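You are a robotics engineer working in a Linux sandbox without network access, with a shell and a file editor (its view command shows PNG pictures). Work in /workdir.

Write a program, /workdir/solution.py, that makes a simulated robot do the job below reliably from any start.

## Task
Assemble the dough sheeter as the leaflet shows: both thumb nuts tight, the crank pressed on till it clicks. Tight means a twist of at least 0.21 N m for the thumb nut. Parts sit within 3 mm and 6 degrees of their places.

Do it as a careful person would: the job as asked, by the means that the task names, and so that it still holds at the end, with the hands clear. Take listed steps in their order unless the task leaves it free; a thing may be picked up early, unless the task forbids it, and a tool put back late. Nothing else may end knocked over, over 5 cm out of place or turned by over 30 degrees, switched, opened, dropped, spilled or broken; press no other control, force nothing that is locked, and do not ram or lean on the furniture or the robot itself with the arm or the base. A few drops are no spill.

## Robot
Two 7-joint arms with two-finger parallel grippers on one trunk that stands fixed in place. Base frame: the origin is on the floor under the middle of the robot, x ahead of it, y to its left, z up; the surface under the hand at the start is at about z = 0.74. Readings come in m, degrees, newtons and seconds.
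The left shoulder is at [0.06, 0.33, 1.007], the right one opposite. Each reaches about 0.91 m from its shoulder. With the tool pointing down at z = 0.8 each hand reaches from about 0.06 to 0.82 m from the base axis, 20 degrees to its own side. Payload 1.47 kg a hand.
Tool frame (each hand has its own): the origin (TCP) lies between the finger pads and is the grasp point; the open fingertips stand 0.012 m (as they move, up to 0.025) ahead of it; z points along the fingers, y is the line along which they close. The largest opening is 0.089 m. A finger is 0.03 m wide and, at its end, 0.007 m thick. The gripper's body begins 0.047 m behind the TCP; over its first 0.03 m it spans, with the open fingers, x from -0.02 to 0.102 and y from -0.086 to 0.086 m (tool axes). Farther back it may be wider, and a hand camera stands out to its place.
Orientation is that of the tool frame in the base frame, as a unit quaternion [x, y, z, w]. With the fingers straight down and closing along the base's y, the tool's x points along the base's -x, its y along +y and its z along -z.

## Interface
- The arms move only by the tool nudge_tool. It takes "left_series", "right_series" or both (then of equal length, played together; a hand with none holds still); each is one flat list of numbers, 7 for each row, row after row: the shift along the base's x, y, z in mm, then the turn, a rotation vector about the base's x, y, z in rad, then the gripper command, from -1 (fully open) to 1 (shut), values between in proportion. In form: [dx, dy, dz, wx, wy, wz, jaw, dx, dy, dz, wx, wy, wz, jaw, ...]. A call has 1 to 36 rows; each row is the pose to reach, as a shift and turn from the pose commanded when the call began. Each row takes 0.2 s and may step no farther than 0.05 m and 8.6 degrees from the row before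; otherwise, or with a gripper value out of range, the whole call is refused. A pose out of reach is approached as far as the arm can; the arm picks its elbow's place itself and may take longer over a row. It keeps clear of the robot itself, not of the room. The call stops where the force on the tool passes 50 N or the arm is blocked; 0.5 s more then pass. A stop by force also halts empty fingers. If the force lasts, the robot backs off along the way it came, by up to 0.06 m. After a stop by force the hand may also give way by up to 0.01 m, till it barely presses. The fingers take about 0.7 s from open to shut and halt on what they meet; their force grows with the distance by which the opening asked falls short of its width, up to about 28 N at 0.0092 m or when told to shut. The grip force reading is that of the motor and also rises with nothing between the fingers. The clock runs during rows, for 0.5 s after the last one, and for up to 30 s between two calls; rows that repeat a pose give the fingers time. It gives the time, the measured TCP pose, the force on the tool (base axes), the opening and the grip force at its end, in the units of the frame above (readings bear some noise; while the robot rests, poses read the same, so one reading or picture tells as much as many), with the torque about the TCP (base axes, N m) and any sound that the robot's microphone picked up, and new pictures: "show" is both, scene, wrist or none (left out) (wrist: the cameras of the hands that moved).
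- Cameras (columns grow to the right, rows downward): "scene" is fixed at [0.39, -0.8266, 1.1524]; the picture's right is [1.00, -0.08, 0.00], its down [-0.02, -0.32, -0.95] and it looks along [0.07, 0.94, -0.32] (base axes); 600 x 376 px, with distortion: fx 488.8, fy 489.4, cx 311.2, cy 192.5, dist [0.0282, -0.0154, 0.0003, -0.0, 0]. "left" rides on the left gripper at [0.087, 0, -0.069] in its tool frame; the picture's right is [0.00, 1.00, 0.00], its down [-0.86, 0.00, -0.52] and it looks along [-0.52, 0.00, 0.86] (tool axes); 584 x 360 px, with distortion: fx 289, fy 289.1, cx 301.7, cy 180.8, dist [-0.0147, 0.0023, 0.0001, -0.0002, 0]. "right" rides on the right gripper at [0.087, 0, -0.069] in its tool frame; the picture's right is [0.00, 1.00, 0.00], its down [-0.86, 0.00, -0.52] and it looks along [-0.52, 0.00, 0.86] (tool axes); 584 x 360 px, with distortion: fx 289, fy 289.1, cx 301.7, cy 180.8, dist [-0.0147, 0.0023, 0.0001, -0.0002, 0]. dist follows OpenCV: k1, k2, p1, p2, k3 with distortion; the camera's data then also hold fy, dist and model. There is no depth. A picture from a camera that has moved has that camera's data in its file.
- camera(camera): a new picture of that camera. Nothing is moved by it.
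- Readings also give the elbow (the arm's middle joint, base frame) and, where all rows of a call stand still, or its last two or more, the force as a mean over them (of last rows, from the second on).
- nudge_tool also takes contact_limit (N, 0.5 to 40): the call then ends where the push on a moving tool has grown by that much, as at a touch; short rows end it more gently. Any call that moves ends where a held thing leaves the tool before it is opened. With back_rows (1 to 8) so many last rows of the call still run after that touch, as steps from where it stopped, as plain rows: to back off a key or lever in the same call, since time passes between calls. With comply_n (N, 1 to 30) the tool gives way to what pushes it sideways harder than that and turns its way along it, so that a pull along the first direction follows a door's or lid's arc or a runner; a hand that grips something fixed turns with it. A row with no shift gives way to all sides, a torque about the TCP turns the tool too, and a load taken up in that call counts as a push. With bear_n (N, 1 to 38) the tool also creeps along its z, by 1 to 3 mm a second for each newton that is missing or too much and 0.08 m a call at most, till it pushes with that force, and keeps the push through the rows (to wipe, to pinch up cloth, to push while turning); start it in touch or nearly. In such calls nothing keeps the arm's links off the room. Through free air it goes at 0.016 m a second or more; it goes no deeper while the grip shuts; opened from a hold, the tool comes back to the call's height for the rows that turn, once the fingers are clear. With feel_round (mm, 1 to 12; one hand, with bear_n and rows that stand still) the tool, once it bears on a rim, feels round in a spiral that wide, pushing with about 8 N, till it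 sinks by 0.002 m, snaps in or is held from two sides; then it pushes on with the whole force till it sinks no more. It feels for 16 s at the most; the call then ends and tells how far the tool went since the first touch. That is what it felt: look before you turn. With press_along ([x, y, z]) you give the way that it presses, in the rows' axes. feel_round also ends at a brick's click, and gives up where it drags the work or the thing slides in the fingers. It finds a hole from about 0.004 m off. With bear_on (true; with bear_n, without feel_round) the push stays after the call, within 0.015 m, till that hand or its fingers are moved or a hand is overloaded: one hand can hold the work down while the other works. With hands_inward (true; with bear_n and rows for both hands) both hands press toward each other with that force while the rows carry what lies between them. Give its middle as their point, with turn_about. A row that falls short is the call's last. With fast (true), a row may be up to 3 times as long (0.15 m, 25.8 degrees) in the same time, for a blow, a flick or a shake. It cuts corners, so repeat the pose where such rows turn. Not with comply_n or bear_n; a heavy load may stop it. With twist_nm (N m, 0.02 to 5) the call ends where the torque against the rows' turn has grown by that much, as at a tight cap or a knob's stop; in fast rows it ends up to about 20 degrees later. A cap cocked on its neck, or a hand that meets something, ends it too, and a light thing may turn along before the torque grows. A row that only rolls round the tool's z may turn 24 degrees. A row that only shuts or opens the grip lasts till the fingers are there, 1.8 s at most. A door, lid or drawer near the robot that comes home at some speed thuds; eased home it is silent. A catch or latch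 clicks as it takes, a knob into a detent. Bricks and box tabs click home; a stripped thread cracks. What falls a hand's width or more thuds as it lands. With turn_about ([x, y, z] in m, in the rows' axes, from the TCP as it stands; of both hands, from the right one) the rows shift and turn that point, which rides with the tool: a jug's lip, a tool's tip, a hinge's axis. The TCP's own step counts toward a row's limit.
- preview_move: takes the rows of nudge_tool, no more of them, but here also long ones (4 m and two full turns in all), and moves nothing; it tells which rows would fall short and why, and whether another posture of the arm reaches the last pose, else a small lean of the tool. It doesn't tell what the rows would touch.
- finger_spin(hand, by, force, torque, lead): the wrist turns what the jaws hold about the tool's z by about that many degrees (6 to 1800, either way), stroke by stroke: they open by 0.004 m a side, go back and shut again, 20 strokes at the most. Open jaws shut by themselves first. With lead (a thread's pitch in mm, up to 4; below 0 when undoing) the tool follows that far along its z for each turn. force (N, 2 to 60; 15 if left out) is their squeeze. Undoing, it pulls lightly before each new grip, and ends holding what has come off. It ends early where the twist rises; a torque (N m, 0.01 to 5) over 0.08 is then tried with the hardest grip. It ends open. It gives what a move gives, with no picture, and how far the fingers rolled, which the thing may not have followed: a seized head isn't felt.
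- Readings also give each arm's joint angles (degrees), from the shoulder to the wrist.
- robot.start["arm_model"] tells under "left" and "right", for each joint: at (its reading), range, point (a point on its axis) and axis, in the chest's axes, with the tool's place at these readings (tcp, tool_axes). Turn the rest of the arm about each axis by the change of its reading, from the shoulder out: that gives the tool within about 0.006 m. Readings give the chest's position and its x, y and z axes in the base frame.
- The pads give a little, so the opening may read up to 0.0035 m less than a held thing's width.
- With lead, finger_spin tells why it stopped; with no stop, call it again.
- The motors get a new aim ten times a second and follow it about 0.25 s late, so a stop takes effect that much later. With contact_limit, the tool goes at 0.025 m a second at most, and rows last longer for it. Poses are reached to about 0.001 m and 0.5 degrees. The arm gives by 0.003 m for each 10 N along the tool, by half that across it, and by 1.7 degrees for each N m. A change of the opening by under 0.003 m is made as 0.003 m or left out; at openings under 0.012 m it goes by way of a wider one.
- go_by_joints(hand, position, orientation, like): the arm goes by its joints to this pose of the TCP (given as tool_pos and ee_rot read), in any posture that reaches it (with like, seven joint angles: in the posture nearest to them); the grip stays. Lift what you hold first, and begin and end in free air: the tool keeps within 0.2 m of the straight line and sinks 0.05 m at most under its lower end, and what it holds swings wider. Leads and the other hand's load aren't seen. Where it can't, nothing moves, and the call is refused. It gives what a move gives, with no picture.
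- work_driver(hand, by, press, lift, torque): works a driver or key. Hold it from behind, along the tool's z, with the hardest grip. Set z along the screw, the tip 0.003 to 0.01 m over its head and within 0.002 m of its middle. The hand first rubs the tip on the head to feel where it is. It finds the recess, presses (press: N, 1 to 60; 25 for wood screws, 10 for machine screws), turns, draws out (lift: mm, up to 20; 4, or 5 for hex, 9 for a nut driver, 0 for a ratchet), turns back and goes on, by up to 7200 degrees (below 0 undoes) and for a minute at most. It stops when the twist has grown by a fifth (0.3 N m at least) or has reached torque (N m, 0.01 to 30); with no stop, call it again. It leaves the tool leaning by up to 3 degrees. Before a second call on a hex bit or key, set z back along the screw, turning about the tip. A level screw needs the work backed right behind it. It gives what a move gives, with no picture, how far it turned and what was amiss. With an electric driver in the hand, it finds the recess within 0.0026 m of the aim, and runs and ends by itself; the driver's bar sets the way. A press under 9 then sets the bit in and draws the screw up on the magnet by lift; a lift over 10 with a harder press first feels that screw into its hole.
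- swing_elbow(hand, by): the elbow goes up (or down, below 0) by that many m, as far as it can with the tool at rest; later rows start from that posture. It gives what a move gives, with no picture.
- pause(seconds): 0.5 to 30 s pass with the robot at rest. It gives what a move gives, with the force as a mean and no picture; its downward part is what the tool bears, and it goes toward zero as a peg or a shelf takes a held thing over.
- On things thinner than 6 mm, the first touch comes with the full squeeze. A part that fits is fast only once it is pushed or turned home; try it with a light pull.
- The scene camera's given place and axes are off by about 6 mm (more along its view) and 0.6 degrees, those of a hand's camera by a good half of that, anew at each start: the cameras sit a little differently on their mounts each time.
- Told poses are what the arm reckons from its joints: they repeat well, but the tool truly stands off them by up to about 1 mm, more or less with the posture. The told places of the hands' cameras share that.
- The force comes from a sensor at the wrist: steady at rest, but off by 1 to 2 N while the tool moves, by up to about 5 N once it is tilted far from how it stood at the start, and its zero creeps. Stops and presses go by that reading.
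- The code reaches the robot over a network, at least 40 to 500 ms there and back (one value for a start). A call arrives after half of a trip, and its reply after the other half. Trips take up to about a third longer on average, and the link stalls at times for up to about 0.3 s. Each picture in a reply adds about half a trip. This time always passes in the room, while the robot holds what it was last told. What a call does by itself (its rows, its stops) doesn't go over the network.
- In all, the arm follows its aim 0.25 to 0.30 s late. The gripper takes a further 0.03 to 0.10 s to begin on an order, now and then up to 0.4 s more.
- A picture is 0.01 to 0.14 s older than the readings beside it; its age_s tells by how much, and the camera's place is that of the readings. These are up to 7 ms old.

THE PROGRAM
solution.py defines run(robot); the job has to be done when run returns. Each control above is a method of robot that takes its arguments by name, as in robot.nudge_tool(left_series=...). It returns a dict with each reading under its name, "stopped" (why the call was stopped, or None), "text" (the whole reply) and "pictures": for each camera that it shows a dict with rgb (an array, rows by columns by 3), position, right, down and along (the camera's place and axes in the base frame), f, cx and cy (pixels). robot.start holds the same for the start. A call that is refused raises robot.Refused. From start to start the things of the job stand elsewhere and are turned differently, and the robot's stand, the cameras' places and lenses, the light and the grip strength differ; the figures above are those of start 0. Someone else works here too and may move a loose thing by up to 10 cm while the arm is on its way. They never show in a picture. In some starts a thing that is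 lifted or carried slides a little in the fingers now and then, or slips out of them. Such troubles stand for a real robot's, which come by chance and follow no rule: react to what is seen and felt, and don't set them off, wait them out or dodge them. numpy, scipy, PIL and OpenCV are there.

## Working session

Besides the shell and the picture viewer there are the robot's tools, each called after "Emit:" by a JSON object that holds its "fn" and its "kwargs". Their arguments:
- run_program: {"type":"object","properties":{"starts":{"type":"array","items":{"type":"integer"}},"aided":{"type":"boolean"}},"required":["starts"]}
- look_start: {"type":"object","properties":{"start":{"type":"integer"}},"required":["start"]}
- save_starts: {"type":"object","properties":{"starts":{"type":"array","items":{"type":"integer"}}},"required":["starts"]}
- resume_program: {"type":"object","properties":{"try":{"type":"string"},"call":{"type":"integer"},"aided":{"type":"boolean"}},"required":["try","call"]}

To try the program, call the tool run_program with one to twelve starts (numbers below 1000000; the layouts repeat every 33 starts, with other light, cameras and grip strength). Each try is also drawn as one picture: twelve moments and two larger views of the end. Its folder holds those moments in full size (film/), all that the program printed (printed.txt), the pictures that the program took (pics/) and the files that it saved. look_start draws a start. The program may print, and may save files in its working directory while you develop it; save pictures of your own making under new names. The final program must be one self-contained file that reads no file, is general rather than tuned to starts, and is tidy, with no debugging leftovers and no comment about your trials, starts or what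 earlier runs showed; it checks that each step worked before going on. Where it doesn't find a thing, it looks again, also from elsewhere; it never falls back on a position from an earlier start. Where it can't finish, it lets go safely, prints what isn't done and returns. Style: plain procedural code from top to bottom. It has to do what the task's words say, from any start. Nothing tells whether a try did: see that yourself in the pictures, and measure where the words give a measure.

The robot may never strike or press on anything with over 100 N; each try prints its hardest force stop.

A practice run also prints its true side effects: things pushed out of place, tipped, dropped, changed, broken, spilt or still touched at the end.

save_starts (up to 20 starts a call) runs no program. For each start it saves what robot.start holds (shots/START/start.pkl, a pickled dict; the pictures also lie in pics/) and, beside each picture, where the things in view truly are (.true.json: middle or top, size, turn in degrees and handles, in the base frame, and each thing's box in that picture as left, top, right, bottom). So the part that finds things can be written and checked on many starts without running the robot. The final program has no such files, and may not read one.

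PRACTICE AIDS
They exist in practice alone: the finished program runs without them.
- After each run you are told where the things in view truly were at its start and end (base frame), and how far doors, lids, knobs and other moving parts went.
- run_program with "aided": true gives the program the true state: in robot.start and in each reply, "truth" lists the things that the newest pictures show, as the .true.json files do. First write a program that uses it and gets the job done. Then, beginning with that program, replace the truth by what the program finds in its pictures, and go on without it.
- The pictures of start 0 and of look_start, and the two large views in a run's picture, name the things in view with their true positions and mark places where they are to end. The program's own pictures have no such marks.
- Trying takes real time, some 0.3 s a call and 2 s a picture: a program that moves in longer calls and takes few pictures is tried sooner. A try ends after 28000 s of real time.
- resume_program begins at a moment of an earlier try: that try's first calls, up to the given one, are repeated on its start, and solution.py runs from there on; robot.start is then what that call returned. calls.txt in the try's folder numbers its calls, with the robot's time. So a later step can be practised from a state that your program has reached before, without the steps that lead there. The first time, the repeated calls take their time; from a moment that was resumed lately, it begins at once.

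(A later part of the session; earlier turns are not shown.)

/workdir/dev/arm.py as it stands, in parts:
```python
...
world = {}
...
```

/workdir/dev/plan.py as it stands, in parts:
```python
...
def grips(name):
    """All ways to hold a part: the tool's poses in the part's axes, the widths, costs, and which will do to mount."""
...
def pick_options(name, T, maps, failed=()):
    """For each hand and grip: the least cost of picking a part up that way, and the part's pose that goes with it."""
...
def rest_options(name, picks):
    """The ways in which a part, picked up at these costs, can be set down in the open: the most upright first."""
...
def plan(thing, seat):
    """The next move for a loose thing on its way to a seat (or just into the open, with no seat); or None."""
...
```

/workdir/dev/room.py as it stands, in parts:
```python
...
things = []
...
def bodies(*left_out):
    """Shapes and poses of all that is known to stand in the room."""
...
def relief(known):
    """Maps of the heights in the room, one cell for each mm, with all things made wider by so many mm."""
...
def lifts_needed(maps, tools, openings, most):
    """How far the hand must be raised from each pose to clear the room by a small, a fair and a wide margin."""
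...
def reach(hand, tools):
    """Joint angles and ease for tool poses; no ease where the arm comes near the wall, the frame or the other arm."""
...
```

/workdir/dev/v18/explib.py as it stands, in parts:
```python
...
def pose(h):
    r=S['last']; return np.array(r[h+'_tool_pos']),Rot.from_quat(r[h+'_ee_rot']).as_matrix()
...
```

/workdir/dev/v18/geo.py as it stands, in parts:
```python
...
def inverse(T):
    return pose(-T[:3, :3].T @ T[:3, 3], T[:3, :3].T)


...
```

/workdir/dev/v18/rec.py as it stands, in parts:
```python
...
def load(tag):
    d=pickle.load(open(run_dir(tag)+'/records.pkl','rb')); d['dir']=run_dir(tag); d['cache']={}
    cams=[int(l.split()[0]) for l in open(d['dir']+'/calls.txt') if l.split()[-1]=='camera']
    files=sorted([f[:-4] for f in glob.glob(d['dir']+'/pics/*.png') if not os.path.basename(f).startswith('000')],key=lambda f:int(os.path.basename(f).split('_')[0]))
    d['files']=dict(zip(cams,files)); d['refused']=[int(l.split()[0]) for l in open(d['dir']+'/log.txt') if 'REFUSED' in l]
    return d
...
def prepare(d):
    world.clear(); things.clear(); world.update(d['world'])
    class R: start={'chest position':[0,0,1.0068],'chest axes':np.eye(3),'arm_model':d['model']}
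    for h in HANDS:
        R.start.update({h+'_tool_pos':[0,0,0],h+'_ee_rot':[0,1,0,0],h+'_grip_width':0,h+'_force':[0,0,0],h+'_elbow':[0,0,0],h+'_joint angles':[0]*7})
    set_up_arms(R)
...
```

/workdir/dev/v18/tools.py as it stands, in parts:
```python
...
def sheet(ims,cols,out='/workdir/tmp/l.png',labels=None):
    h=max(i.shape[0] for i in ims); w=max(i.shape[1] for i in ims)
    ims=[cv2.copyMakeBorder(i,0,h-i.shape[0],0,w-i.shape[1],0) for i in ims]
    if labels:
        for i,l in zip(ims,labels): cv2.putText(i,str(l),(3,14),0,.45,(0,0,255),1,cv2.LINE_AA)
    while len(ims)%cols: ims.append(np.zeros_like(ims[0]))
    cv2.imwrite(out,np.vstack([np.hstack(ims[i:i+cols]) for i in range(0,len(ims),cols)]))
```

View /workdir/runs/023_start88/film.png

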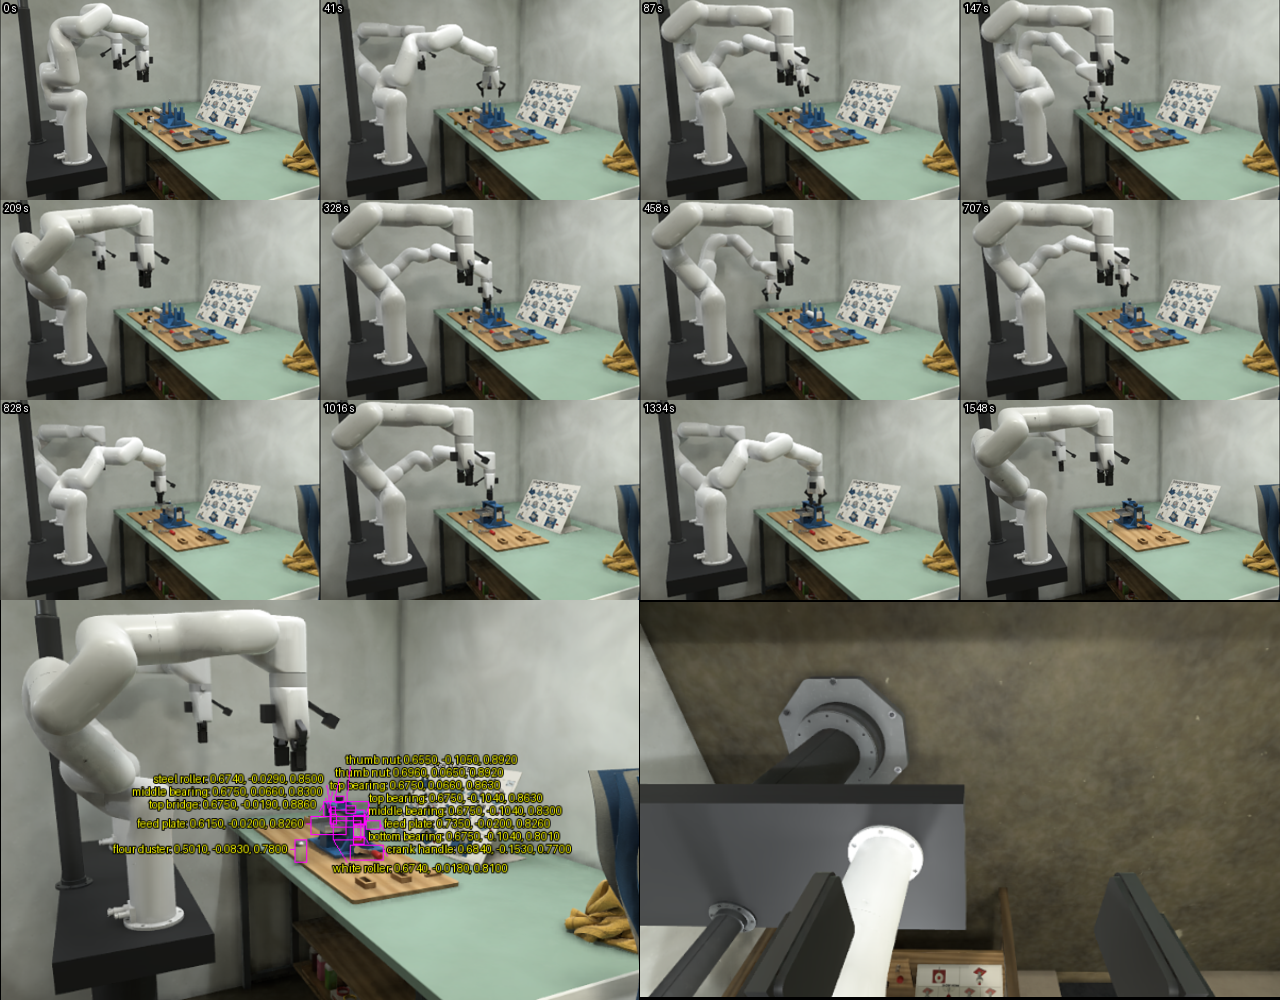

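```bash
cd /workdir/dev; export OMP_NUM_THREADS=1; cat > r9.py <<'E'
from rec import *
d=load(sys.argv[1]); ims=[];labels=[]
for a in sys.argv[2:]:
    call=int(a); f=d['files'][call-sum(k<call for k in d['refused'])]
    im=cv2.imread(f+'.png')[::-1,::-1]; ims.append(np.ascontiguousarray(im)); labels.append(a)
sheet(ims,2,labels=labels)
E
python3 r9.py 23_88 662 664 689 693 697 704; grep -n -A22 "^def crank\|crank handle" parts.py | sed -n 1,60p
```

```text
69:def crank_shape():
70-    """The origin is the mouth of the bore; the arm hangs down."""
71-    grip = lathe([(8, -70), (11, -66.5), (11, -26), (8, -22.5)], (0, 55)) @ LYING.T
72-    pieces = [lathe([(11, -23.7), (11, 0)]) @ LYING.T, box((-6.3, 6.3), (-22.5, -12.3), (-60, 0)), grip]
73-    return make_shape(pieces, [(circle(4.2, 0, sides=12) @ LYING.T, Y)], 2.5)
74-
75-
76-def board_shape():
77-    """The board that the frame is fixed to, with the wooden rests for rollers, bridge and plates."""
78-    pieces = [box((-180, 130), (-420, 420), (-BOARD_THICK, 0))]
79-    pieces += [box((x - 11, x + 11), (y - 5, y + 5), (0, 29)) for x in (19, 89) for y in (198, 362)]
80-    pieces += [box((71, 115), (y - 4, y + 4), (0, 8)) for y in (-350, -250)]
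81-    pieces += [box((x - 15, x + 15), (-367, -313), (0, 16)) for x in (0, -105)]
82-    return make_shape(pieces, (), 6.0)
83-
84-
85-def leaflet_shape():
86-    """The origin is the middle of the lower edge."""
87-    sheet = box((0, 3), (-210, 210), (0, 297)) @ rot(Y, 27).T
88-    border = np.array([(0, y, z) for y, z in ((-200, 10), (200, 10), (200, 287), (-200, 287))]) @ rot(Y, 27).T
89-    return make_shape([sheet + 1.5 * Z, box((3, 193), (-210, 210), (0, 2))], [(border + 1.5 * Z, rot(Y, 27) @ -X)], 8.0)
90-
91-
--
96:    "flour duster": duster_shape(), "crank handle": crank_shape(),
97-    "column": make_shape([lathe([(62, 0), (62, 330)], sides=12)], (), 50.0),
98-    "board": board_shape(), "leaflet": leaflet_shape(),
99-}
100-SHAPES = {name: shape | {"name": name} for name, shape in SHAPES.items()}
101-# The colours of each shape's pieces; the last one goes for the rest.
102-PAINT = {
103-    "frame": ["blue"], "bottom bearing": ["brass"], "middle bearing": ["white"], "top bearing": ["dark"],
104-    "white roller": ["white", "steel"], "steel roller": ["steel"], "feed plate": ["steel"], "top bridge": ["blue"],
105:    "thumb nut": ["dark"], "flour duster": ["flour", "steel"], "crank handle": ["steel", "steel", "red"],
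106-    "column": ["white"], "board": ["wood"], "leaflet": ["print"],
107-}
108-# The directions that can point down when a part lies on a flat top.
109-RESTS = {name: [-Z] for name in SHAPES} | {name: [-Z, Z, X, -X, Y, -Y] for name in SHAPES if "bearing" in name} | {
110:    "thumb nut": [-Z, Z, X], "flour duster": [-Z, Z, X], "crank handle": [X, -X], "feed plate": [-Z, Z]}
111-# Turns after which a part looks nearly the same.
112-LOOKALIKES = {"bottom bearing": [pose(turn=rot(X, 180))], "top bearing": [pose(turn=rot(X, 180))],
113-              "thumb nut": [pose((0, 0, z), rot(X, 180)) for z in (0, 4.8)], "steel roller": [pose(turn=rot(Z, 180))],
114-              "flour duster": [pose((0, 0, z), rot(X, 180)) for z in (0, -13.8)]}
115-
116-
117-def middle_of(name):
118-    corners = SHAPES[name]["corners"]
119-    return (corners.min(axis=0) + corners.max(axis=0)) / 2
120-
121-
122-# ----------------------------------------------------------------------------------------------------------------
123-# The hand, in tool axes
124-# ----------------------------------------------------------------------------------------------------------------
125-
126-OPEN, PAD_HALF, PAD_LENGTH = 89.0, 15.5, 38.0
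127-CAMERA = pose((87, 0, -69), np.c_[Y, unit((-0.8554, 0, -0.518)), unit((-0.518, 0, 0.8554))])
128-DOWN = np.diag([-1.0, 1.0, -1.0])
129-
130-
131-def fingertip(opening):
```

View /workdir/tmp/l.png

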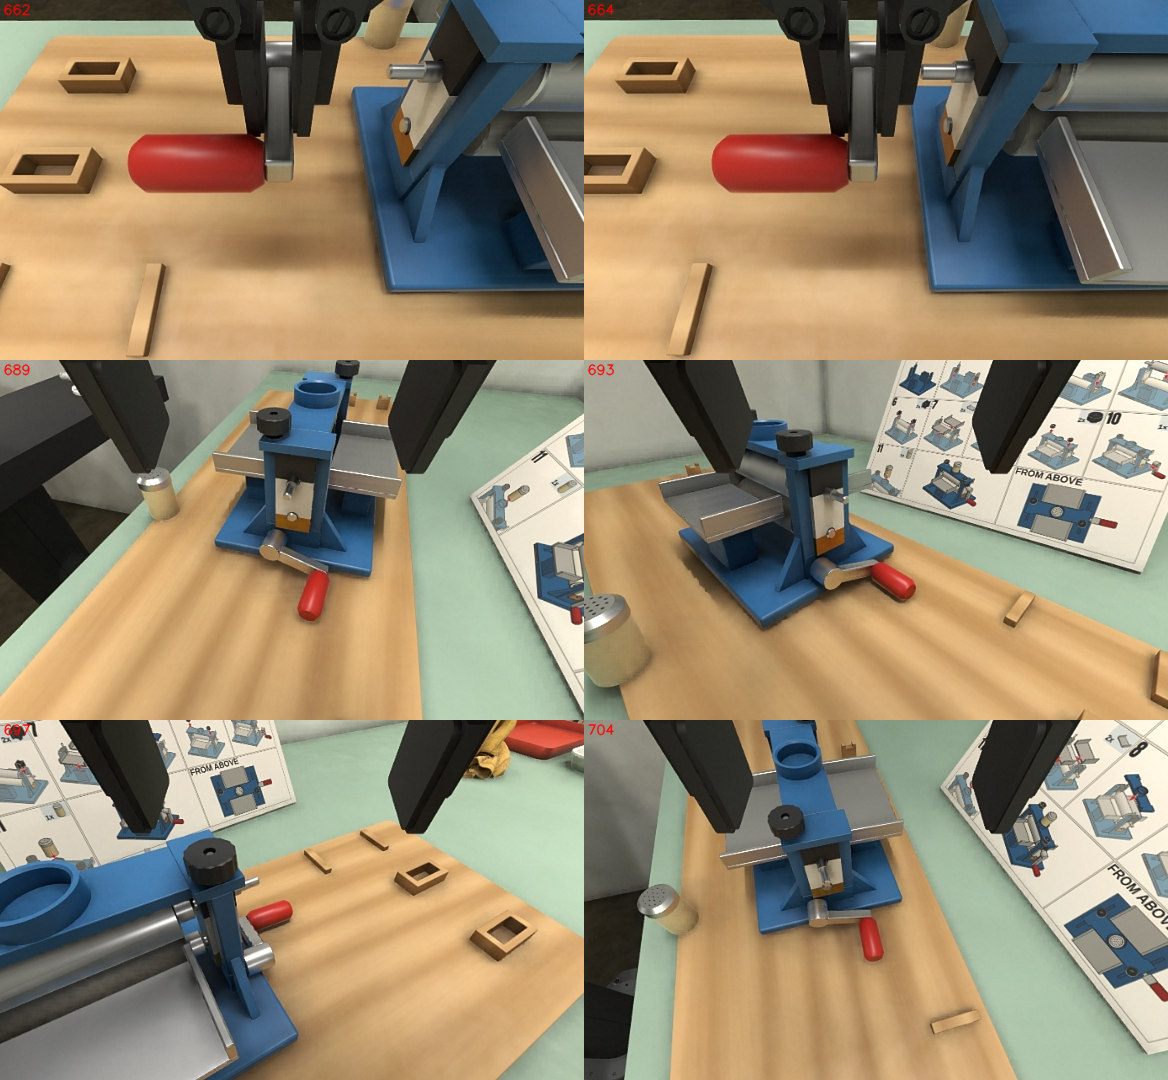

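```bash
cd /workdir/runs; grep -h -A3 "press_crank:" 01*_start*/log.txt | grep ">>" | cut -c1-200; echo; n=$(grep -n "install: flour" 023_start89/log.txt | cut -d: -f1); tail -n +$n 023_start89/log.txt | grep -v "refind frame" | cut -c1-250 | head -70
```

```text
1498 2735    >>  heard: snap right at [28.7 -115.7 125.7] F [0.1 -15.0 1.9] w 11.20
 551 1326    >>  heard: snap right at [27.9 -121.5 124.3] F [-1.2 -18.1 -0.3] w 11.20
 686 1733    >>  heard: snap right at [27.6 -120.8 124.4] F [-6.9 -19.4 4.4] w 11.00
 610 1438    >>  heard: snap | hardest press of base, trunk or arm so far: 41 N | stops so far: 2 right at [29.4 -120.8 123.8] F [-4.6 -20.3 1.8] w 11.20
 601 1289    >>  heard: snap right at [27.9 -121.7 124.3] F [0.0 -22.3 0.9] w 11.30
 939 2043    >>  head pan, tilt: [6.4, 60.0] | heard: snap right at [30.3 -119.5 124.3] F [-3.6 -23.2 1.1] w 11.20
 628 1434    >>  heard: snap | stopped in row 17 (right hand): TOUCH; the commanded pose now lies on the row's line, as far along as the tool got right at [27.0 -122.1 124.5] F [0.7 -2.0 -0.6] w 11.20
tail: invalid number of lines: ‘+’
```

```bash
cd /workdir/dev; cat plan.py
```

```text
from see import *

# ----------------------------------------------------------------------------------------------------------------
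# Choosing a hand and a grip, and where to set a part down when it cannot go to its seat in one move
# ----------------------------------------------------------------------------------------------------------------


def pinch(axis, width, xs, ys, zs, sideways=9):
    """Two opposite faces that the fingers can close on, given by the patch midway between them."""
    return {"axis": axis, "width": width, "sideways": sideways,
            "patch": np.unique(box(*(np.linspace(*ends, 11) for ends in (xs, ys, zs))), axis=0)}


def bearing_pinches(height):
    xs, ys, zs, flat = (-17, 17), (-11.5, 11.5), (-height / 2, height / 2), (0, 0)
    return [pinch(Y, 23, xs, flat, zs), pinch(X, 34, flat, ys, zs, 5), pinch(Z, height, xs, ys, flat)]


# A part is mounted by its first pinch; the others serve to turn it over.
PINCHES = {
    "bottom bearing": bearing_pinches(18), "middle bearing": bearing_pinches(40), "top bearing": bearing_pinches(25),
    "white roller": [pinch(X, 36, (0, 0), (-55, 55), (-5, 5), 24)],
    "steel roller": [pinch(X, 36, (0, 0), (-55, 55), (-5, 5), 24)],
    "feed plate": [pinch(Y, 4, (-34, 34), (57.75, 57.75), (4.3, 21.3), 14)],
    "top bridge": [pinch(X, 46, (0, 0), (-65, 65), (0, BRIDGE_THICK), 16)],
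    "thumb nut": [pinch(Y, 27.2, (-1, 1), (0, 0), (-3.2, 8), 13)],
    "flour duster": [pinch(Y, 37, (-4, 4), (0, 0), (-12, 23.7))],
    "crank handle": [pinch(Y, 10.2, (-6.3, 6.3), (-17.4, -17.4), (-43, -12), 1),
                     pinch(Z, 22, (-4, 4), (-66, -26), (-55, -55), 6)],
}
ROUND = {"white roller": Y, "steel roller": Y, "thumb nut": Z, "flour duster": Z}
# The turns that leave a part as it is.
SYMMETRIES = {name: [np.eye(3), rot(Z, 180)] for name in PINCHES} | {
    name: [rot(axis, angle) for angle in range(0, 360, 15)] for name, axis in ROUND.items()} | {
    "middle bearing": [np.eye(3), rot(X, 180), rot(Y, 180), rot(Z, 180)], "crank handle": [np.eye(3)]}
# From how high a part may slide down into its seat, where the hand has no room to take it all the way.
SLIDES = {"bottom bearing": 45, "middle bearing": 40, "top bearing": 10, "thumb nut": 3, "feed plate": 3}
# How much wider than a part the fingers open, and how far they step away from the bridge as they leave the crank.
GAP, SIDESTEP = 9.0, 3.0


@functools.cache
def grips(name):
    """All ways to hold a part: the tool's poses in the part's axes, the widths, costs, and which will do to mount."""
    shape, found = SHAPES[name], []
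    for number, faces in enumerate(PINCHES[name]):
        axis, patch, width = faces["axis"], faces["patch"], faces["width"]
        ways = [rot(axis, angle) @ (X if axis[2] else -Z) for angle in range(0, 360, 15)]
        tools = np.array([pose(patch.mean(axis=0), np.c_[np.cross(y, z), y, z]) @ pose((x, 0, depth - fingertip(width)))
                          for z in ways for y in (axis, -axis) for depth in np.arange(-12, 19, 2.0)
                          for x in np.linspace(-1, 1, 7 if name == "thumb nut" else 5) * faces["sideways"]])
        on_pad = np.einsum("nij,npi->npj", tools[:, :3, :3], patch - tools[:, None, :3, 3]) - Z * fingertip(width)
        covered = np.clip(np.min([PAD_HALF - abs(on_pad[..., 0]), -on_pad[..., 2], on_pad[..., 2] + PAD_LENGTH],
                                 axis=0) / 3, 0, 1)
        share = covered.sum(axis=1) / covered.sum(axis=1).max()
        lever = np.linalg.norm(covered @ patch / (covered.sum(axis=1)[:, None] + 1e-6) - patch.mean(axis=0), axis=1)
        cost = 3 * (1 - share) ** 2 + lever / 40 + abs(on_pad[..., 0].mean(axis=1)) / 40 + 0.3 * (number > 0)
        good = np.flatnonzero(share > 0.25)
        hand = np.vstack([finger_points(round(width + 2)), finger_points(round(width + GAP)), BODY_POINTS]) + 2 * Z
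        for k in good:
            points = apply(tools[k], hand)
            boxed = (points > shape["corners"].min(axis=0)) & (points < shape["corners"].max(axis=0))
            points = points[boxed.all(axis=1)]
            if not len(points) or depth_outside(shape, points).min() > 0:
                found.append((tools[k], width, cost[k], number == 0))
    return dict(zip(("pose", "width", "cost", "mounts"), (np.array(column) for column in zip(*found))))


def some(table, index):
    return {key: column[index] for key, column in table.items()}


def equivalents(name, T):
    """The poses in which a part fills the same space as at T."""
    axis = T[:3, :3] @ ROUND.get(name, 0 * Z)
    if np.linalg.norm(axis[:2]) > 0.1:
        T = pose(T[:3, 3], swing(T[:3, :3] @ PINCHES[name][0]["axis"], np.cross(Z, axis)) @ T[:3, :3])
        T = T if T[:3, :3] @ ROUND[name] @ axis > 0 else T @ pose(turn=rot(PINCHES[name][0]["axis"], 180))
    return np.array([T @ pose(turn=turn) for turn in SYMMETRIES[name]])


def seat_poses(name, seat):
    if name == "crank handle":
        return np.array([world["frame"] @ seat @ pose(turn=rot(Y, angle)) for angle in range(-120, 121, 15)])
    return equivalents(name, world["frame"] @ seat)


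def options(held, poses, maps, most_tilt, most_lift=0, hands=HANDS):
    """For each hand, each of a part's poses and each grip: what it costs to have the hand there, and its pose."""
    tools = (poses[:, None] @ held["pose"]).reshape(-1, 4, 4)
    widths, tilts = np.tile(held["width"], len(poses)), np.degrees(np.arccos(np.clip(-tools[:, 2, 2], -1, 1)))
    cost = np.full(len(tools), np.inf)
    for width in np.unique(widths):
        k = np.flatnonzero((widths == width) & (tilts < most_tilt) & (abs(tools[:, 2, 1]) < 0.55))
        lifts = lifts_needed(maps, tools[k], (width, width + GAP), most_lift)
        costs = lifts / (3 + most_lift / 1.5) + (1.3, 0.3, 0)
        cost[k] = costs.min(axis=1) + 1.8 * tilts[k] / most_tilt + 2 * abs(tools[k, 2, 1])
        tools[k, 2, 3] += np.nan_to_num(lifts[np.arange(len(k)), costs.argmin(axis=1)], posinf=0)
    k, costs = np.flatnonzero(np.isfinite(cost)), np.full((len(HANDS), len(tools)), np.inf)
    for hand in hands if len(k) else ():
        ease = reach(hand, tools[k])[1]
        costs[HANDS.index(hand), k] = np.where(ease > 6, cost[k] + np.maximum(0, 35 - ease) / 15, np.inf)
    return costs.reshape(len(HANDS), len(poses), -1), tools.reshape(len(poses), -1, 4, 4)


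def pick_options(name, T, maps, failed=()):
    """For each hand and grip: the least cost of picking a part up that way, and the part's pose that goes with it."""
    poses = equivalents(name, T)
    costs, tools = options(grips(name), poses, maps, 63)
    for tool in failed:
        costs += 2 * ((abs(tools[..., :3, :3] - tool[:3, :3]).max(axis=(2, 3)) < 0.4)
                      & (np.linalg.norm(tools[..., :3, 3] - tool[:3, 3], axis=2) < 15))
    return costs.min(axis=1) + grips(name)["cost"], poses[costs.argmin(axis=1)]


def mount_options(name, seat, held, maps, hands=HANDS, leeway=0):
    if name == "crank handle":
        hands, seat = set(hands) & {"right"}, shifted(seat, -SIDESTEP * Y)
    return options(held, seat_poses(name, seat), maps, 34 + 2 * leeway, SLIDES.get(name, 0) + leeway, hands)


def resting(name, down):
    """A part's pose with that side down, above the origin and standing on its level."""
    turn = swing(down, -Z)
    return pose(-turn @ middle_of(name) * (1, 1, 0) - Z * (SHAPES[name]["corners"] @ turn[2]).min(), turn)


def rest_options(name, picks):
    """The ways in which a part, picked up at these costs, can be set down in the open: the most upright first."""
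    held, found = grips(name), []
    for down in RESTS[name] + [X, -X] * (name == "feed plate"):
        T = resting(name, down)
        tools = T @ held["pose"]
        tilts = np.degrees(np.arccos(np.clip(-tools[:, 2, 2], -1, 1)))
        lowest = np.array([(hand_cloud((round(width), round(width + GAP)))[0] @ tool[2, :3]).min() + tool[2, 3]
                           for tool, width in zip(tools, held["width"])])
        costs = picks + np.where((tilts < 63) & (lowest > -3.5) & (abs(tools[:, 2, 1]) < 0.1),
                                 tilts / 60 + np.maximum(0, 1.2 - lowest) / 3, np.inf)
        upright = max((T[:3, :3] @ turn)[2, 2] for turn in SYMMETRIES[name]) if name != "crank handle" else 1
        for hand, cost in zip(HANDS, costs):
            best = np.argsort(cost)[:8]
            if np.isfinite(cost[best[0]]):
                found.append((round(1 - upright), cost[best[0]], hand, T, best[np.isfinite(cost[best])]))
    return sorted(found, key=lambda option: option[:2])


def in_the_way(places, margin):
    """Whether places (frame's axes) lie under the feed plates or in the swing of the crank."""
    x, y = abs(places[..., 0]) - margin, places[..., 1]
    return ((x < 108) & (abs(y) < 100 + margin)) | ((x < 70) & (y < 0) & (y > -185 - margin))


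def free_spots(name, maps):
    """Open places on the board, well apart from each other, with how crowded each is."""
    grid = np.array([(x, y, 0) for x in range(-140, 91, 10) for y in range(-380, 381, 10)], float)
    radius = np.linalg.norm(SHAPES[name]["corners"] - middle_of(name), axis=1).max()
    spots = apply(world["frame"], grid[~in_the_way(grid, radius + 5)])
    distances = cv2.distanceTransform((maps[0] < board_level() + 2).astype(np.uint8), cv2.DIST_L2, 5)
    room = height_at(distances, spots) - radius
    found = []
    for k in np.argsort(-room - 5 * chance.random(len(room))):
        if room[k] > 8 and len(found) < 12 and all(np.linalg.norm(spots[k] - spot) > 70 for spot, _ in found):
            found.append((spots[k], max(0, 60 - room[k]) / 40))
    return found


def stagings(name, picks, maps):
    """A few good moves that set a part down in the open, as upright as can be."""
    spots, found = free_spots(name, maps), []
    for lean, _, hand, T, index in rest_options(name, picks) if spots else ():
        if len(found) >= 6 and lean > found[-1]["lean"]:
            break
        poses = np.array([pose(spot, rot(Z, yaw)) @ T for spot, _ in spots for yaw in range(0, 360, 30)])
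        side = HANDS.index(hand)
        costs = options(some(grips(name), index), poses, maps, 63, 5, [hand])[0][side] + picks[side, index]
        costs += (np.repeat([crowded for _, crowded in spots], 12) + 0.3 * chance.random(len(poses)))[:, None]
        for _ in range(4):
            p, g = np.unravel_index(costs.argmin(), costs.shape)
            if np.isfinite(costs[p, g]):
                found.append({"hand": hand, "grip": index[g], "spot": poses[p], "cost": costs[p, g], "lean": lean})
            costs[p // 12 * 12:p // 12 * 12 + 12] += 1
            costs[p % 12::12] += 1.5
            costs[p] = np.inf
    return sorted(found, key=lambda move: (move["lean"], move["cost"]))[:8]


def plan(thing, seat):
    """The next move for a loose thing on its way to a seat (or just into the open, with no seat); or None."""
    name, maps = thing["name"], relief(bodies(thing))
    held, mounts = grips(name), np.full((len(HANDS), len(grips(name)["cost"])), np.inf)
    if seat is not None:
        mounts[:, held["mounts"]] = mount_options(name, seat, some(held, held["mounts"]), maps)[0].min(axis=1)
    picks, poses = pick_options(name, thing["pose"], maps, thing.get("failed", ()))
    picks[HANDS.index(world["turn"])] -= 0.4
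    side, grip = np.unravel_index((picks + mounts).argmin(), picks.shape)
    best = {"hand": HANDS[side], "grip": grip, "spot": None, "cost": (picks + mounts).min()}
    for move in stagings(name, picks, maps) if best["cost"] > 8 else ():
        if move["cost"] + 3 < best["cost"]:
            after = pick_options(name, move["spot"], maps)[0]
            rest = (after + mounts).min()
            if not np.isfinite(rest):
                rest = min([20 + 10 * lean + cost for lean, cost, *_ in rest_options(name, after)], default=80)
            if move["cost"] + 2 + rest < best["cost"]:
                best = move | {"cost": move["cost"] + 2 + rest}
    if not np.isfinite(best["cost"]):
        return None
    return best | {"pose": poses[HANDS.index(best["hand"]), best["grip"]], "grip": some(held, best["grip"])}
```

```bash
cd /workdir/runs; n=$(grep -n "install: crank" 023_start89/log.txt | cut -d: -f1); tail -n +$n 023_start89/log.txt | grep -v "refind frame" | cut -c1-200 | sed -n '22,100p'
```

```text
 722 1505   =press_crank True
 723 1507   jaws right 18.20 -> 18.30 F [-0.2 0.2 0.2]
 730 1515  =release None
 730 1515  make_fast: crank handle<-0.4 -106.7 96.7|-0 -105 0>s0.00 <0.0 -104.5 98.0|0 0 0>
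 733 1518   refind crank handle (733) [0.5 -2.8 -0.6 -0.1 6.9 0.6] 0.36 err[-0.4 -0.7 1.0]t90
 736 1524   refind top bridge (736) [0.3 0.3 0.2 0.0 0.0 0.1] 0.49 err[-0.1 -0.1 0.7]t0
 736 1524   refind crank handle (733, 736) [0.5 -2.9 -0.6 -0.1 6.9 0.5] 0.42 err[-0.5 -0.7 1.0]t90
 739 1531   refind crank handle (733, 736, 739) [0.7 -2.9 -0.3 -0.1 6.8 0.3] 0.40 err[-0.3 -0.7 1.2]t90
 739 1531   see_in_seat right crank handle<0.7 -107.4 97.7|-0 7 0>s0.00 <0.0 -104.5 98.0|0 0 0> -> <0.7 -107.4 97.7|-0 7 0>
 739 1531  =make_fast False
 739 1531  inspect: crank handle<0.7 -107.4 97.7|-0 7 0>s0.00
 746 1541   search crank handle<-57.9 -105.3 44.8|-0 -90 -3>s0.26 False err[-29.6 0.6 -25.3]t90
 746 1541   refind crank handle (742, 746) [0.6 -0.2 0.4 0.2 -0.2 -0.1] 0.37 err[0.4 -0.8 1.5]t90
 749 1548   search crank handle<-57.7 -105.2 48.6|-1 -86 -3>s0.16 False err[-29.7 0.6 -23.3]t90
 749 1548   refind crank handle (742, 746, 749) [0.3 -0.3 0.2 0.2 -0.2 0.2] 0.40 err[0.2 -0.9 1.3]t90
 749 1548  =inspect True
 749 1548  plan crank handle<0.9 -107.7 97.9|0 7 1>s0.40 <0.0 -104.5 98.0|0 0 0> -> None
 749 1548  make_fast: crank handle<0.9 -107.7 97.9|0 7 1>s0.40 <0.0 -104.5 98.0|0 0 0>
 753 1553   refind top bridge (753) [1.1 0.4 0.2 -0.1 0.0 0.2] 0.49 err[0.8 0.1 0.8]t0
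 753 1553   refind crank handle (753) [1.6 -4.1 -2.4 -0.0 6.7 -0.1] 0.48 err[1.0 -1.9 -0.9]t90
 758 1562   refind crank handle (753, 758) [0.1 -3.2 -0.7 0.2 6.5 0.4] 0.38 err[-0.1 -0.8 0.7]t90
 761 1568   refind top bridge (761) [-0.1 -0.3 0.4 0.0 0.0 0.0] 0.47 err[0.0 -0.4 1.0]t0
 761 1568   refind crank handle (753, 758, 761) [0.1 -3.1 -0.7 0.0 6.5 0.2] 0.40 err[-0.3 -0.8 0.8]t90
 761 1568   see_in_seat right crank handle<0.1 -107.6 97.3|-0 6 0>s0.40 <0.0 -104.5 98.0|0 0 0> -> <0.1 -107.6 97.3|-0 6 0>
 761 1568  =make_fast False
 761 1568  inspect: crank handle<0.1 -107.6 97.3|-0 6 0>s0.40
 767 1577   search crank handle<-50.2 -105.3 14.4|-1 -124 -3>s0.23 False err[-25.7 0.7 -40.4]t90
 767 1577   refind crank handle (764, 767) [0.2 -0.1 1.2 0.3 0.2 0.0] 0.38 err[-0.2 -0.7 1.8]t90
 772 1588   search crank handle<47.5 -108.7 25.4|3 111 0>s0.12 False err[23.1 -1.3 -34.8]t90
 772 1588   refind crank handle (764, 767, 772) [0.2 -0.0 1.0 0.2 0.3 0.1] 0.40 err[-0.1 -0.7 1.7]t90
 772 1588  =inspect True
 772 1588  plan crank handle<0.3 -107.6 98.3|0 7 0>s0.40 <0.0 -104.5 98.0|0 0 0> -> None
 772 1588  make_fast: crank handle<0.3 -107.6 98.3|0 7 0>s0.40 <0.0 -104.5 98.0|0 0 0>
 776 1594   refind top bridge (776) [0.6 0.0 0.3 -0.0 0.0 0.1] 0.49 err[0.7 -0.1 0.8]t0
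 776 1594   refind crank handle (776) [3.5 -4.9 -4.1 -0.1 7.0 -0.6] 0.47 err[2.5 -2.7 -2.5]t90
 780 1603   refind crank handle (776, 780) [0.4 -2.8 -0.6 -0.1 6.7 0.4] 0.37 err[-0.0 -0.6 1.0]t90
 783 1608   refind top bridge (783) [-0.0 -0.0 0.2 0.0 0.0 0.1] 0.50 err[-0.1 -0.3 0.8]t0
 783 1608   refind crank handle (776, 780, 783) [0.5 -3.0 -0.5 0.0 6.8 0.2] 0.40 err[-0.1 -0.7 1.0]t90
 783 1608   see_in_seat right crank handle<0.5 -107.5 97.5|0 7 0>s0.40 <0.0 -104.5 98.0|0 0 0> -> <0.5 -107.5 97.5|0 7 0>
 783 1608  =make_fast False
 783 1608  inspect: crank handle<0.5 -107.5 97.5|0 7 0>s0.40
 789 1617   search crank handle<-49.3 -101.2 22.7|1 -121 -10>s0.22 False err[-25.4 2.7 -37.3]t90
 789 1617   refind crank handle (786, 789) [-0.5 -0.4 1.1 0.3 -0.5 0.1] 0.38 err[-0.3 -1.0 1.9]t90
 789 1617  =inspect True
 789 1617  plan crank handle<0.0 -107.8 98.6|0 6 0>s0.38 <0.0 -104.5 98.0|0 0 0> -> None
 789 1617  make_fast: crank handle<0.0 -107.8 98.6|0 6 0>s0.38 <0.0 -104.5 98.0|0 0 0>
 793 1622   refind crank handle (793) [1.9 0.9 -4.6 -3.3 7.3 -0.4] 0.37 err[0.8 1.6 -1.0]t90
 796 1627   refind crank handle (793, 796) [1.0 -2.8 -0.3 -0.3 6.2 -0.5] 0.36 err[0.0 -0.8 1.4]t90
 800 1633   refind top bridge (800) [0.1 -0.0 0.4 -0.0 0.1 -0.1] 0.54 err[-0.2 -0.4 0.9]t0
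 800 1633   refind crank handle (793, 796, 800) [0.9 -2.8 -0.2 -0.1 6.6 -0.1] 0.38 err[-0.1 -0.7 1.4]t90
 800 1633   see_in_seat right crank handle<0.9 -107.3 97.8|-0 7 -0>s0.38 <0.0 -104.5 98.0|0 0 0> -> <0.9 -107.3 97.8|-0 7 -0>
 800 1633  =make_fast False
 800 1633  inspect: crank handle<0.9 -107.3 97.8|-0 7 -0>s0.38
 806 1643   search crank handle<-50.7 -101.4 24.2|-1 -117 -8>s0.20 False err[-26.4 2.8 -35.9]t90
 806 1643   refind crank handle (803, 806) [-0.2 -0.1 0.4 0.4 0.1 0.1] 0.38 err[-0.3 -0.7 1.6]t90
 806 1643  =inspect True
 806 1643  plan crank handle<0.6 -107.4 98.2|0 7 0>s0.38 <0.0 -104.5 98.0|0 0 0> -> None
 806 1643  make_fast: crank handle<0.6 -107.4 98.2|0 7 0>s0.38 <0.0 -104.5 98.0|0 0 0>
 810 1648   refind crank handle (810) [1.5 -0.4 -3.0 -1.5 6.6 -0.5] 0.37 err[0.4 1.0 -0.5]t90
 813 1653   refind crank handle (810, 813) [0.9 -2.7 -0.3 -0.4 6.3 -0.2] 0.36 err[-0.1 -0.7 1.4]t90
 817 1659   refind top bridge (817) [0.3 0.3 0.2 0.0 0.0 -0.0] 0.52 err[-0.2 -0.0 0.8]t0
 817 1659   refind crank handle (810, 813, 817) [0.9 -2.8 -0.3 -0.4 6.5 -0.1] 0.38 err[-0.1 -0.7 1.4]t90
 817 1659   see_in_seat right crank handle<0.9 -107.3 97.7|-0 7 -0>s0.38 <0.0 -104.5 98.0|0 0 0> -> <0.9 -107.3 97.7|-0 7 -0>
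 817 1659  =make_fast False
 817 1659  inspect: crank handle<0.9 -107.3 97.7|-0 7 -0>s0.38
 823 1669   search crank handle<-48.2 -100.6 23.9|1 -122 -11>s0.22 False err[-24.8 3.2 -36.2]t90
 823 1669   refind crank handle (820, 823) [0.4 -0.4 1.1 0.6 -0.1 -0.1] 0.36 err[0.3 -0.8 2.1]t90
 827 1679   search crank handle<40.4 -109.3 10.0|2 127 -2>s0.17 False err[19.6 -1.6 -42.1]t90
 827 1679   refind crank handle (820, 823, 827) [0.4 -0.3 0.5 0.5 0.1 0.1] 0.38 err[0.2 -0.8 1.7]t90
 827 1679  =inspect True
 827 1679  plan crank handle<1.3 -107.6 98.2|0 7 0>s0.38 <0.0 -104.5 98.0|0 0 0> -> None
 827 1679  make_fast: crank handle<1.3 -107.6 98.2|0 7 0>s0.38 <0.0 -104.5 98.0|0 0 0>
 832 1686   refind top bridge (832) [1.2 -0.1 0.2 0.0 0.0 0.1] 0.46 err[0.7 -0.4 0.8]t0
 832 1686   refind crank handle (832) [1.3 -4.1 -2.2 -0.0 7.1 0.3] 0.47 err[0.9 -1.9 -0.7]t90
 836 1694   refind crank handle (832, 836) [0.5 -3.2 -0.7 0.2 6.6 -0.2] 0.35 err[-0.1 -0.8 0.7]t90
 839 1700   refind top bridge (839) [0.0 -0.1 0.2 0.0 0.0 -0.0] 0.48 err[0.1 -0.4 0.7]t0
 839 1700   refind crank handle (832, 836, 839) [0.2 -3.1 -0.7 0.0 7.0 0.6] 0.40 err[-0.1 -0.8 0.8]t90
 839 1700   see_in_seat right crank handle<0.2 -107.6 97.3|0 7 1>s0.38 <0.0 -104.5 98.0|0 0 0> -> <0.2 -107.6 97.3|0 7 1>
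 839 1700  =make_fast False
```

```bash
cd /workdir/dev; export OMP_NUM_THREADS=1 OPENBLAS_NUM_THREADS=1; grep -ho "heard: [a-z ,]*" ../runs/0{1,2}*/log.txt | sort | uniq -c; cat > p5.py <<'E'
from rec import *
d=load('23_88'); prepare(d); things.extend(d['things'])
th=[t for t in things if t['name']=='crank handle'][0]; th['failed']=[]
name=th['name']; maps=relief(bodies(th))
print(inverse(world['frame'])@th['pose'])
g=grips(name); print(len(g['cost']), g['mounts'].sum())
picks,poses=pick_options(name,th['pose'],maps)
print(np.isfinite(picks).sum(axis=1))
tools=th['pose']@g['pose']; tilt=np.degrees(np.arccos(-tools[:,2,2]))
k=np.flatnonzero((tilt<63)&~g['mounts'])
l=lifts_needed(maps,tools[k],(22,31),100)
print(np.sort(l[:,0])[:20])
for j in np.argsort(l[:,0])[:10]:
    T=inverse(world['frame'])@tools[k[j]]; print(T[:3,3].round(),T[:3,2].round(2),T[:3,0].round(2),l[j],reach('right',tools[k[j]])[1],reach('left',tools[k[j]])[1])
print([ (o[0],o[1],o[2]) for o in rest_options(name,picks)])
print(plan(th,pose((0,-104.5,98))))
E
python3 p5.py
```

```text
      2 heard: snap
      2 heard: snap 
     10 heard: snap right at 
      2 heard: thud
      2 heard: thud 
      1 heard: thud right at 
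[[ 2.78729105e-01  7.06575390e-02 -9.57766985e-01 -1.43922916e+01]
 [-1.55361535e-02  9.97491056e-01  6.90667836e-02 -9.67362700e+01]
 [ 9.60244091e-01 -4.37090785e-03  2.79127536e-01  2.41245473e+01]
 [ 0.00000000e+00  0.00000000e+00  0.00000000e+00  1.00000000e+00]]
2044 304
[0 0]
[0.13713379 0.15056152 0.16356201 0.16356201 0.17662354 0.17662354
 0.18962402 0.18962402 2.05778809 2.07078857 2.08391113 2.08391113
 2.09691162 2.09691162 2.11033936 2.11033936 2.36442871 2.36442871
 2.70634766 2.70634766]
[  41. -153.   31.] [-0.28  0.02 -0.96] [-0.07 -1.    0.  ] [ 0.13713379  0.13914795 20.32366943] [-90.] [-90.]
[  41. -150.   31.] [-0.28  0.02 -0.96] [-0.07 -1.    0.  ] [ 0.15056152  0.15257568 20.33666992] [-90.] [-90.]
[  41. -147.   31.] [-0.28  0.02 -0.96] [ 0.07  1.   -0.  ] [ 0.16356201  6.91223145 28.12438965] [-90.] [-90.]
[  41. -147.   31.] [-0.28  0.02 -0.96] [-0.07 -1.    0.  ] [ 0.16356201  0.16557617 27.24176025] [-90.] [-90.]
[  42. -144.   31.] [-0.28  0.02 -0.96] [-0.07 -1.    0.  ] [ 0.17662354  0.17857666 40.0513916 ] [-90.] [-90.]
[  42. -144.   31.] [-0.28  0.02 -0.96] [ 0.07  1.   -0.  ] [ 0.17662354  0.17857666 39.19561768] [-90.] [-90.]
[  42. -141.   31.] [-0.28  0.02 -0.96] [ 0.07  1.   -0.  ] [ 0.18962402  6.07263184 50.72363281] [-90.] [-90.]
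[  42. -141.   31.] [-0.28  0.02 -0.96] [-0.07 -1.    0.  ] [ 0.18962402  6.07263184 50.72363281] [-90.] [-90.]
[  40. -153.   29.] [-0.28  0.02 -0.96] [-0.07 -1.    0.  ] [ 2.05778809  2.05980225 22.24432373] [-90.] [-90.]
[  41. -150.   29.] [-0.28  0.02 -0.96] [-0.07 -1.    0.  ] [ 2.07078857  2.07280273 22.25732422] [-90.] [-90.]
[]
None
```

```bash
cd /workdir/runs; for s in 75 76 87 88 89 94; do echo "== $s"; grep -E "^ *[0-9]+ +[0-9]+ install:|=pick_up False|=put_in False|=make_fast False|=inspect False|set_down:|hunt:|thud|move_aside:|feel_round:|travel|look_at|lose" 023_start$s/log.txt | awk '{printf "%s:%s %s %s %s| ", $1,$2,$3,$4,$5} END {print ""}' | sed 's/install: /\n  /g' | cut -c1-330 | awk 'length>45'; done
```

```text
== 75
  middle bearing| 249:485 set_down: left <-20.0| 311:590 
  top bearing| 422:789 move_aside: flour duster<25.2| 438:848 set_down: right <-100.0| 447:865 
  thumb nut| 601:1306 set_down: right <0.1| 651:1549 
== 76
  top bearing| 298:532 =pick_up False | 309:548 lose top bearing<-31.7| 309:548 =inspect False | 325:579 set_down: left <60.0| 348:618 set_down: left <50.0| 391:681 move_aside: flour duster<23.6| 408:740 set_down: right <-130.0| 417:754 
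  feed plate| 439:792 feel_round: right [-0.0| 446:810 
  thumb nut| 571:1186 set_down: left <-40.0| 629:1435 
== 87
  feed plate| 393:747 feel_round: right [0.0| 401:775 
  thumb nut| 451:880 set_down: left <-40.1| 455:889 travel left <-30.0| 466:910 lose thumb nut<-19.6| 466:910 =inspect False | 482:953 set_down: left <-70.1| 537:1204 
  thumb nut| 570:1270 feel_round: right [0.0| 591:1456 
  crank handle| 614:1495 feel_round: right [-0.0| 638:1558 
== 88
  bottom bearing| 90:167 set_down: right <-140.0| 137:245 
  bottom bearing| 159:282 set_down: left <-140.0| 198:338 
  white roller| 218:370 travel left <0.0| 229:388 
  middle bearing| 281:475 set_down: left <-10.0| 330:542 
  top bearing| 409:667 =pick_up False | 421:684 lose top bearing<-31.7| 421:684 =inspect False | 450:722 
  feed plate| 471:760 travel right <52.7| 476:768 feel_round: right [-0.0| 486:799 
  thumb nut| 573:936 feel_round: left [-0.0| 595:1117 
  crank handle| 666:1373 feel_round: right [-0.0| 697:1436 =make_fast False | 
== 89
  top bearing| 335:561 =pick_up False | 351:590 lose top bearing<160.1| 351:590 =inspect False | 373:631 set_down: left <-80.0| 407:685 set_down: right <-140.0| 451:758 
  feed plate| 542:898 feel_round: right [0.0| 550:925 
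  thumb nut| 612:1031 feel_round: left [0.0| 633:1209 
  crank handle| 739:1531 =make_fast False | 761:1568 =make_fast False | 783:1608 =make_fast False | 800:1633 =make_fast False | 817:1659 =make_fast False | 839:1700 =make_fast False | 861:1740 =make_fast False | 878:1765 =make_fast False | 895:1790 =make_fast False | 917:1830 =make_fast False | 
== 94
  thumb nut| 460:850 travel right <-253.5| 460:850 =pick_up False | 490:911 feel_round: left [0.0| 511:1094 
  thumb nut| 533:1150 set_down: right <-0.0| 587:1397 
  flour duster| 642:1506 set_down: right <-99.9| 671:1564 travel left <0.0| 671:1564 =put_in False | 
```

```bash
cd /workdir/runs; show(){ awk -v a=$2 -v b=$3 '$1>=a && $1<=b' 023_start$1/log.txt | grep -v "refind frame" | cut -c1-${4:-210}; }; echo 76; show 76 290 312; echo 87; show 87 448 470; echo 88; show 88 210 222 330; show 88 465 484 330
```

```text
76
 294  522   search top bearing<-31.7 441.9 -0.9|2 126 126>s0.62 True err[-0.4 0.9 0.5]t90
 294  522   refind top bearing (290, 294) [-0.5 -0.4 0.4 0.4 -0.0 0.5] 0.51 err[-0.4 0.9 0.4]t90
 294  522  =inspect True
 294  522  plan top bearing<-31.7 441.9 -0.9|2 126 126>s0.62 <0.0 85.0 110.7|0 0 0> -> (left c26.9 grip(w34 c0.7 tip[0.0 8.0 2.5] z[0.0 1.0 -0.0]) tool<-31.6 444.4 15.6|-125 129 0> spot=<50.0 280.0 11.5|-90 -0 
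 294  522  pick_up: left top bearing<-31.7 441.9 -0.9|2 126 126>s0.62 <-31.7 441.9 -0.9|-90 2 -2> grip(w34 c0.7 tip[0.0 8.0 2.5] z[0.0 1.0 -0.0])
 298  532   refind top bearing (298) [0.1 0.0 0.0 -0.0 0.0 -0.0] -0.20 err[38.8 -41.1 0.5]t90
 298  532  =pick_up False
 298  532  inspect: top bearing<-31.7 441.9 -0.9|2 126 126>s0.62
 305  541   search top bearing<-65.1 451.9 33.0|-3 119 -19>s-0.13 False err[5.2 -31.0 34.3]t90
 305  541   refind top bearing (301, 305) [-0.0 0.2 -0.5 -1.0 0.9 -0.4] -0.21 err[38.6 -40.9 -0.1]t90
 309  548   search top bearing<-61.0 448.3 29.2|-84 -83 -58>s-0.20 False err[9.3 -34.6 30.5]t90
 309  548   refind top bearing (301, 305, 309) [-0.0 -0.6 0.5 0.3 0.9 0.7] -0.21 err[38.6 -41.7 0.9]t90
 309  548   lose top bearing<-31.7 441.9 -0.9|2 126 126>s0.62 -> None
 309  548   find (top bearing) -> (top bearing<-70.6 483.7 -0.9|2 126 126>s0.62)
 309  548  =inspect False
 309  548  inspect: top bearing<-70.6 483.7 -0.9|2 126 126>s0.62
87
 450  879   jaws left 0 -> 28.10 F [-1.0 -0.4 0.2]
 451  880  =pick_up True
 451  880  set_down: left <-40.1 279.8 13.5|91 52 -91>
 455  889   >>  stopped in row 9 (left hand): the held thing left the tool left at [-7.2 269.2 101.4] F [-0.9 -0.8 0.1] w 0.00
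 455  889   travel left <-30.0 297.3 56.6|139 80 -37> -> False
 455  889  =set_down None
 455  889  inspect: thumb nut<-19.6 252.7 13.7|100 30 -93>s0.00
 462  899   search thumb nut<-13.8 238.9 13.5|-62 89 31>s-0.51 False err[-85.7 -1.7 5.6]t180
 462  899   refind thumb nut (458, 462) [0.1 0.3 -0.2 -0.2 0.2 0.1] -0.19 err[-91.0 12.8 5.5]t180
 466  910   search thumb nut<-23.1 250.4 11.9|-31 74 -21>s-0.52 False err[-95.1 9.9 3.8]t180
 466  910   refind thumb nut (458, 462, 466) [0.2 0.2 -0.2 -0.1 0.1 0.2] -0.21 err[-91.0 12.7 5.5]t180
 466  910   lose thumb nut<-19.6 252.7 13.7|100 30 -93>s0.00 -> None
 466  910   find (thumb nut) -> (thumb nut<72.1 240.8 8.8|-161 -80 -0>s0.58)
 466  910  =inspect False
 466  910  inspect: thumb nut<72.1 240.8 8.8|-161 -80 -0>s0.58
88
 212  359   jaws left 0 -> 35.20 F [0.2 -0.2 0.1]
 213  360  =pick_up True
 213  360  put_in: left <0.0 0.0 58.0|0 0 0>
 213  360   choose_goal left <0.0 0.0 58.0|0 0 0> -> (<0.0 0.0 58.0|0 -180 0>, 0.00)
 214  360   falls_short left [-6.7 42.5 18.4 81.3 -15.4 58.5 -75.0] <0.0 0.0 179.3|127 -127 -0> left hand would fall short: row 13, 14 (row 13: the arm is stretched; short by 0.024 m and 0.0 degrees; no clear posture reaches the last pose from here; it does with the tool turned by [0.0, -15.0, 0.0] degrees about the base axes)
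 216  366   by_joints left <-138.7 296.5 345.3|180 -10 -0> -> None
 216  366   straighten left -> None
 218  370   travel left <0.0 0.0 179.3|127 -127 -0> -> False
 219  370   refind white roller (219) [0.0 -0.5 -0.8 0.6 0.1 0.2] 0.45 err[-0.6 -1.8 2.8]t89
 221  373   refind white roller (221) [-0.0 -0.1 0.3 0.1 0.0 0.0] 0.50 err[-0.8 -2.0 2.6]t89
 221  373   line_up left <0.0 0.0 58.0|0 0 0> -> (<-0.3 0.4 75.3|127 -127 1>, 0.00)
 466  750   jaws right 0 -> 4.80 F [-0.1 0.0 0.6]
 467  752  =pick_up True
 467  752  put_in: right <59.5 0.0 69.0|0 0 0>
 467  752   choose_goal right <59.5 0.0 69.0|0 0 0> -> (<59.5 0.0 69.0|-0 0 180>, 0.00)
 468  752   falls_short right [-2.5 36.3 -7.2 89.4 5.1 54.9 -11.4] <52.7 -57.8 151.7|-180 0 -0> right hand would fall short: row 15, 16 (row 15: the arm is stretched; short by 0.022 m and 0.0 degrees; no clear posture reaches the last pose from here; it does with the tool turned by [11.0, -11.0, 0.0] degrees about the base axes)
 470  756   by_joints right <-138.2 -378.0 345.9|180 -13 -0> -> None
 470  756   straighten right -> None
 471  760   travel right <52.7 -57.8 151.7|180 -0 -0> -> False
 472  760   refind feed plate (472) [0.2 -0.2 0.6 -0.3 -0.4 0.2] 0.43 err[-0.2 -0.3 0.7]t1
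 474  764   refind feed plate (474) [0.4 -0.4 0.5 -0.2 -0.3 0.0] 0.54 err[0.2 -0.7 1.6]t0
 474  764   line_up right <59.5 0.0 69.0|0 0 0> -> (<52.7 -56.9 97.6|-179 0 2>, 0.00)
 476  768   >>  TOUCH right at [52.1 -57.6 107.6] F [1.2 0.4 -1.9] w 4.80
 476  768   feel_round: right [-0.0 -0.0 1.0]
 477  786    >>  the right tool went since the first touch: [-0.0003, -0.0001, -0.0009] right at [51.6 -57.9 98.7] F [-9.2 -3.5 9.1] w 5.50
 477  786   =feel_round None
 477  786  =put_in True
 477  786  release: right
 478  788   jaws right 13 -> 12.90 F [-0.3 -0.1 0.5]
 480  790  =release None
 480  790  make_fast: feed plate<61.1 -0.5 68.9|0 -1 178>s0.00 <59.5 0.0 69.0|0 0 0>
 481  790   falls_short right [20.4 67.9 -0.7 26.0 1.7 86.6 24.2] <41.9 -66.3 196.2|-103 134 12> right hand would fall short: row 1, 2, 3 (row 1: the arm is stretched; short by 0.034 m and 0.0 degrees; another posture of the arm reaches the last pose)
 483  793   by_joints right <-165.3 -140.9 345.7|177 32 -0> -> None
 483  793   straighten right -> None
```

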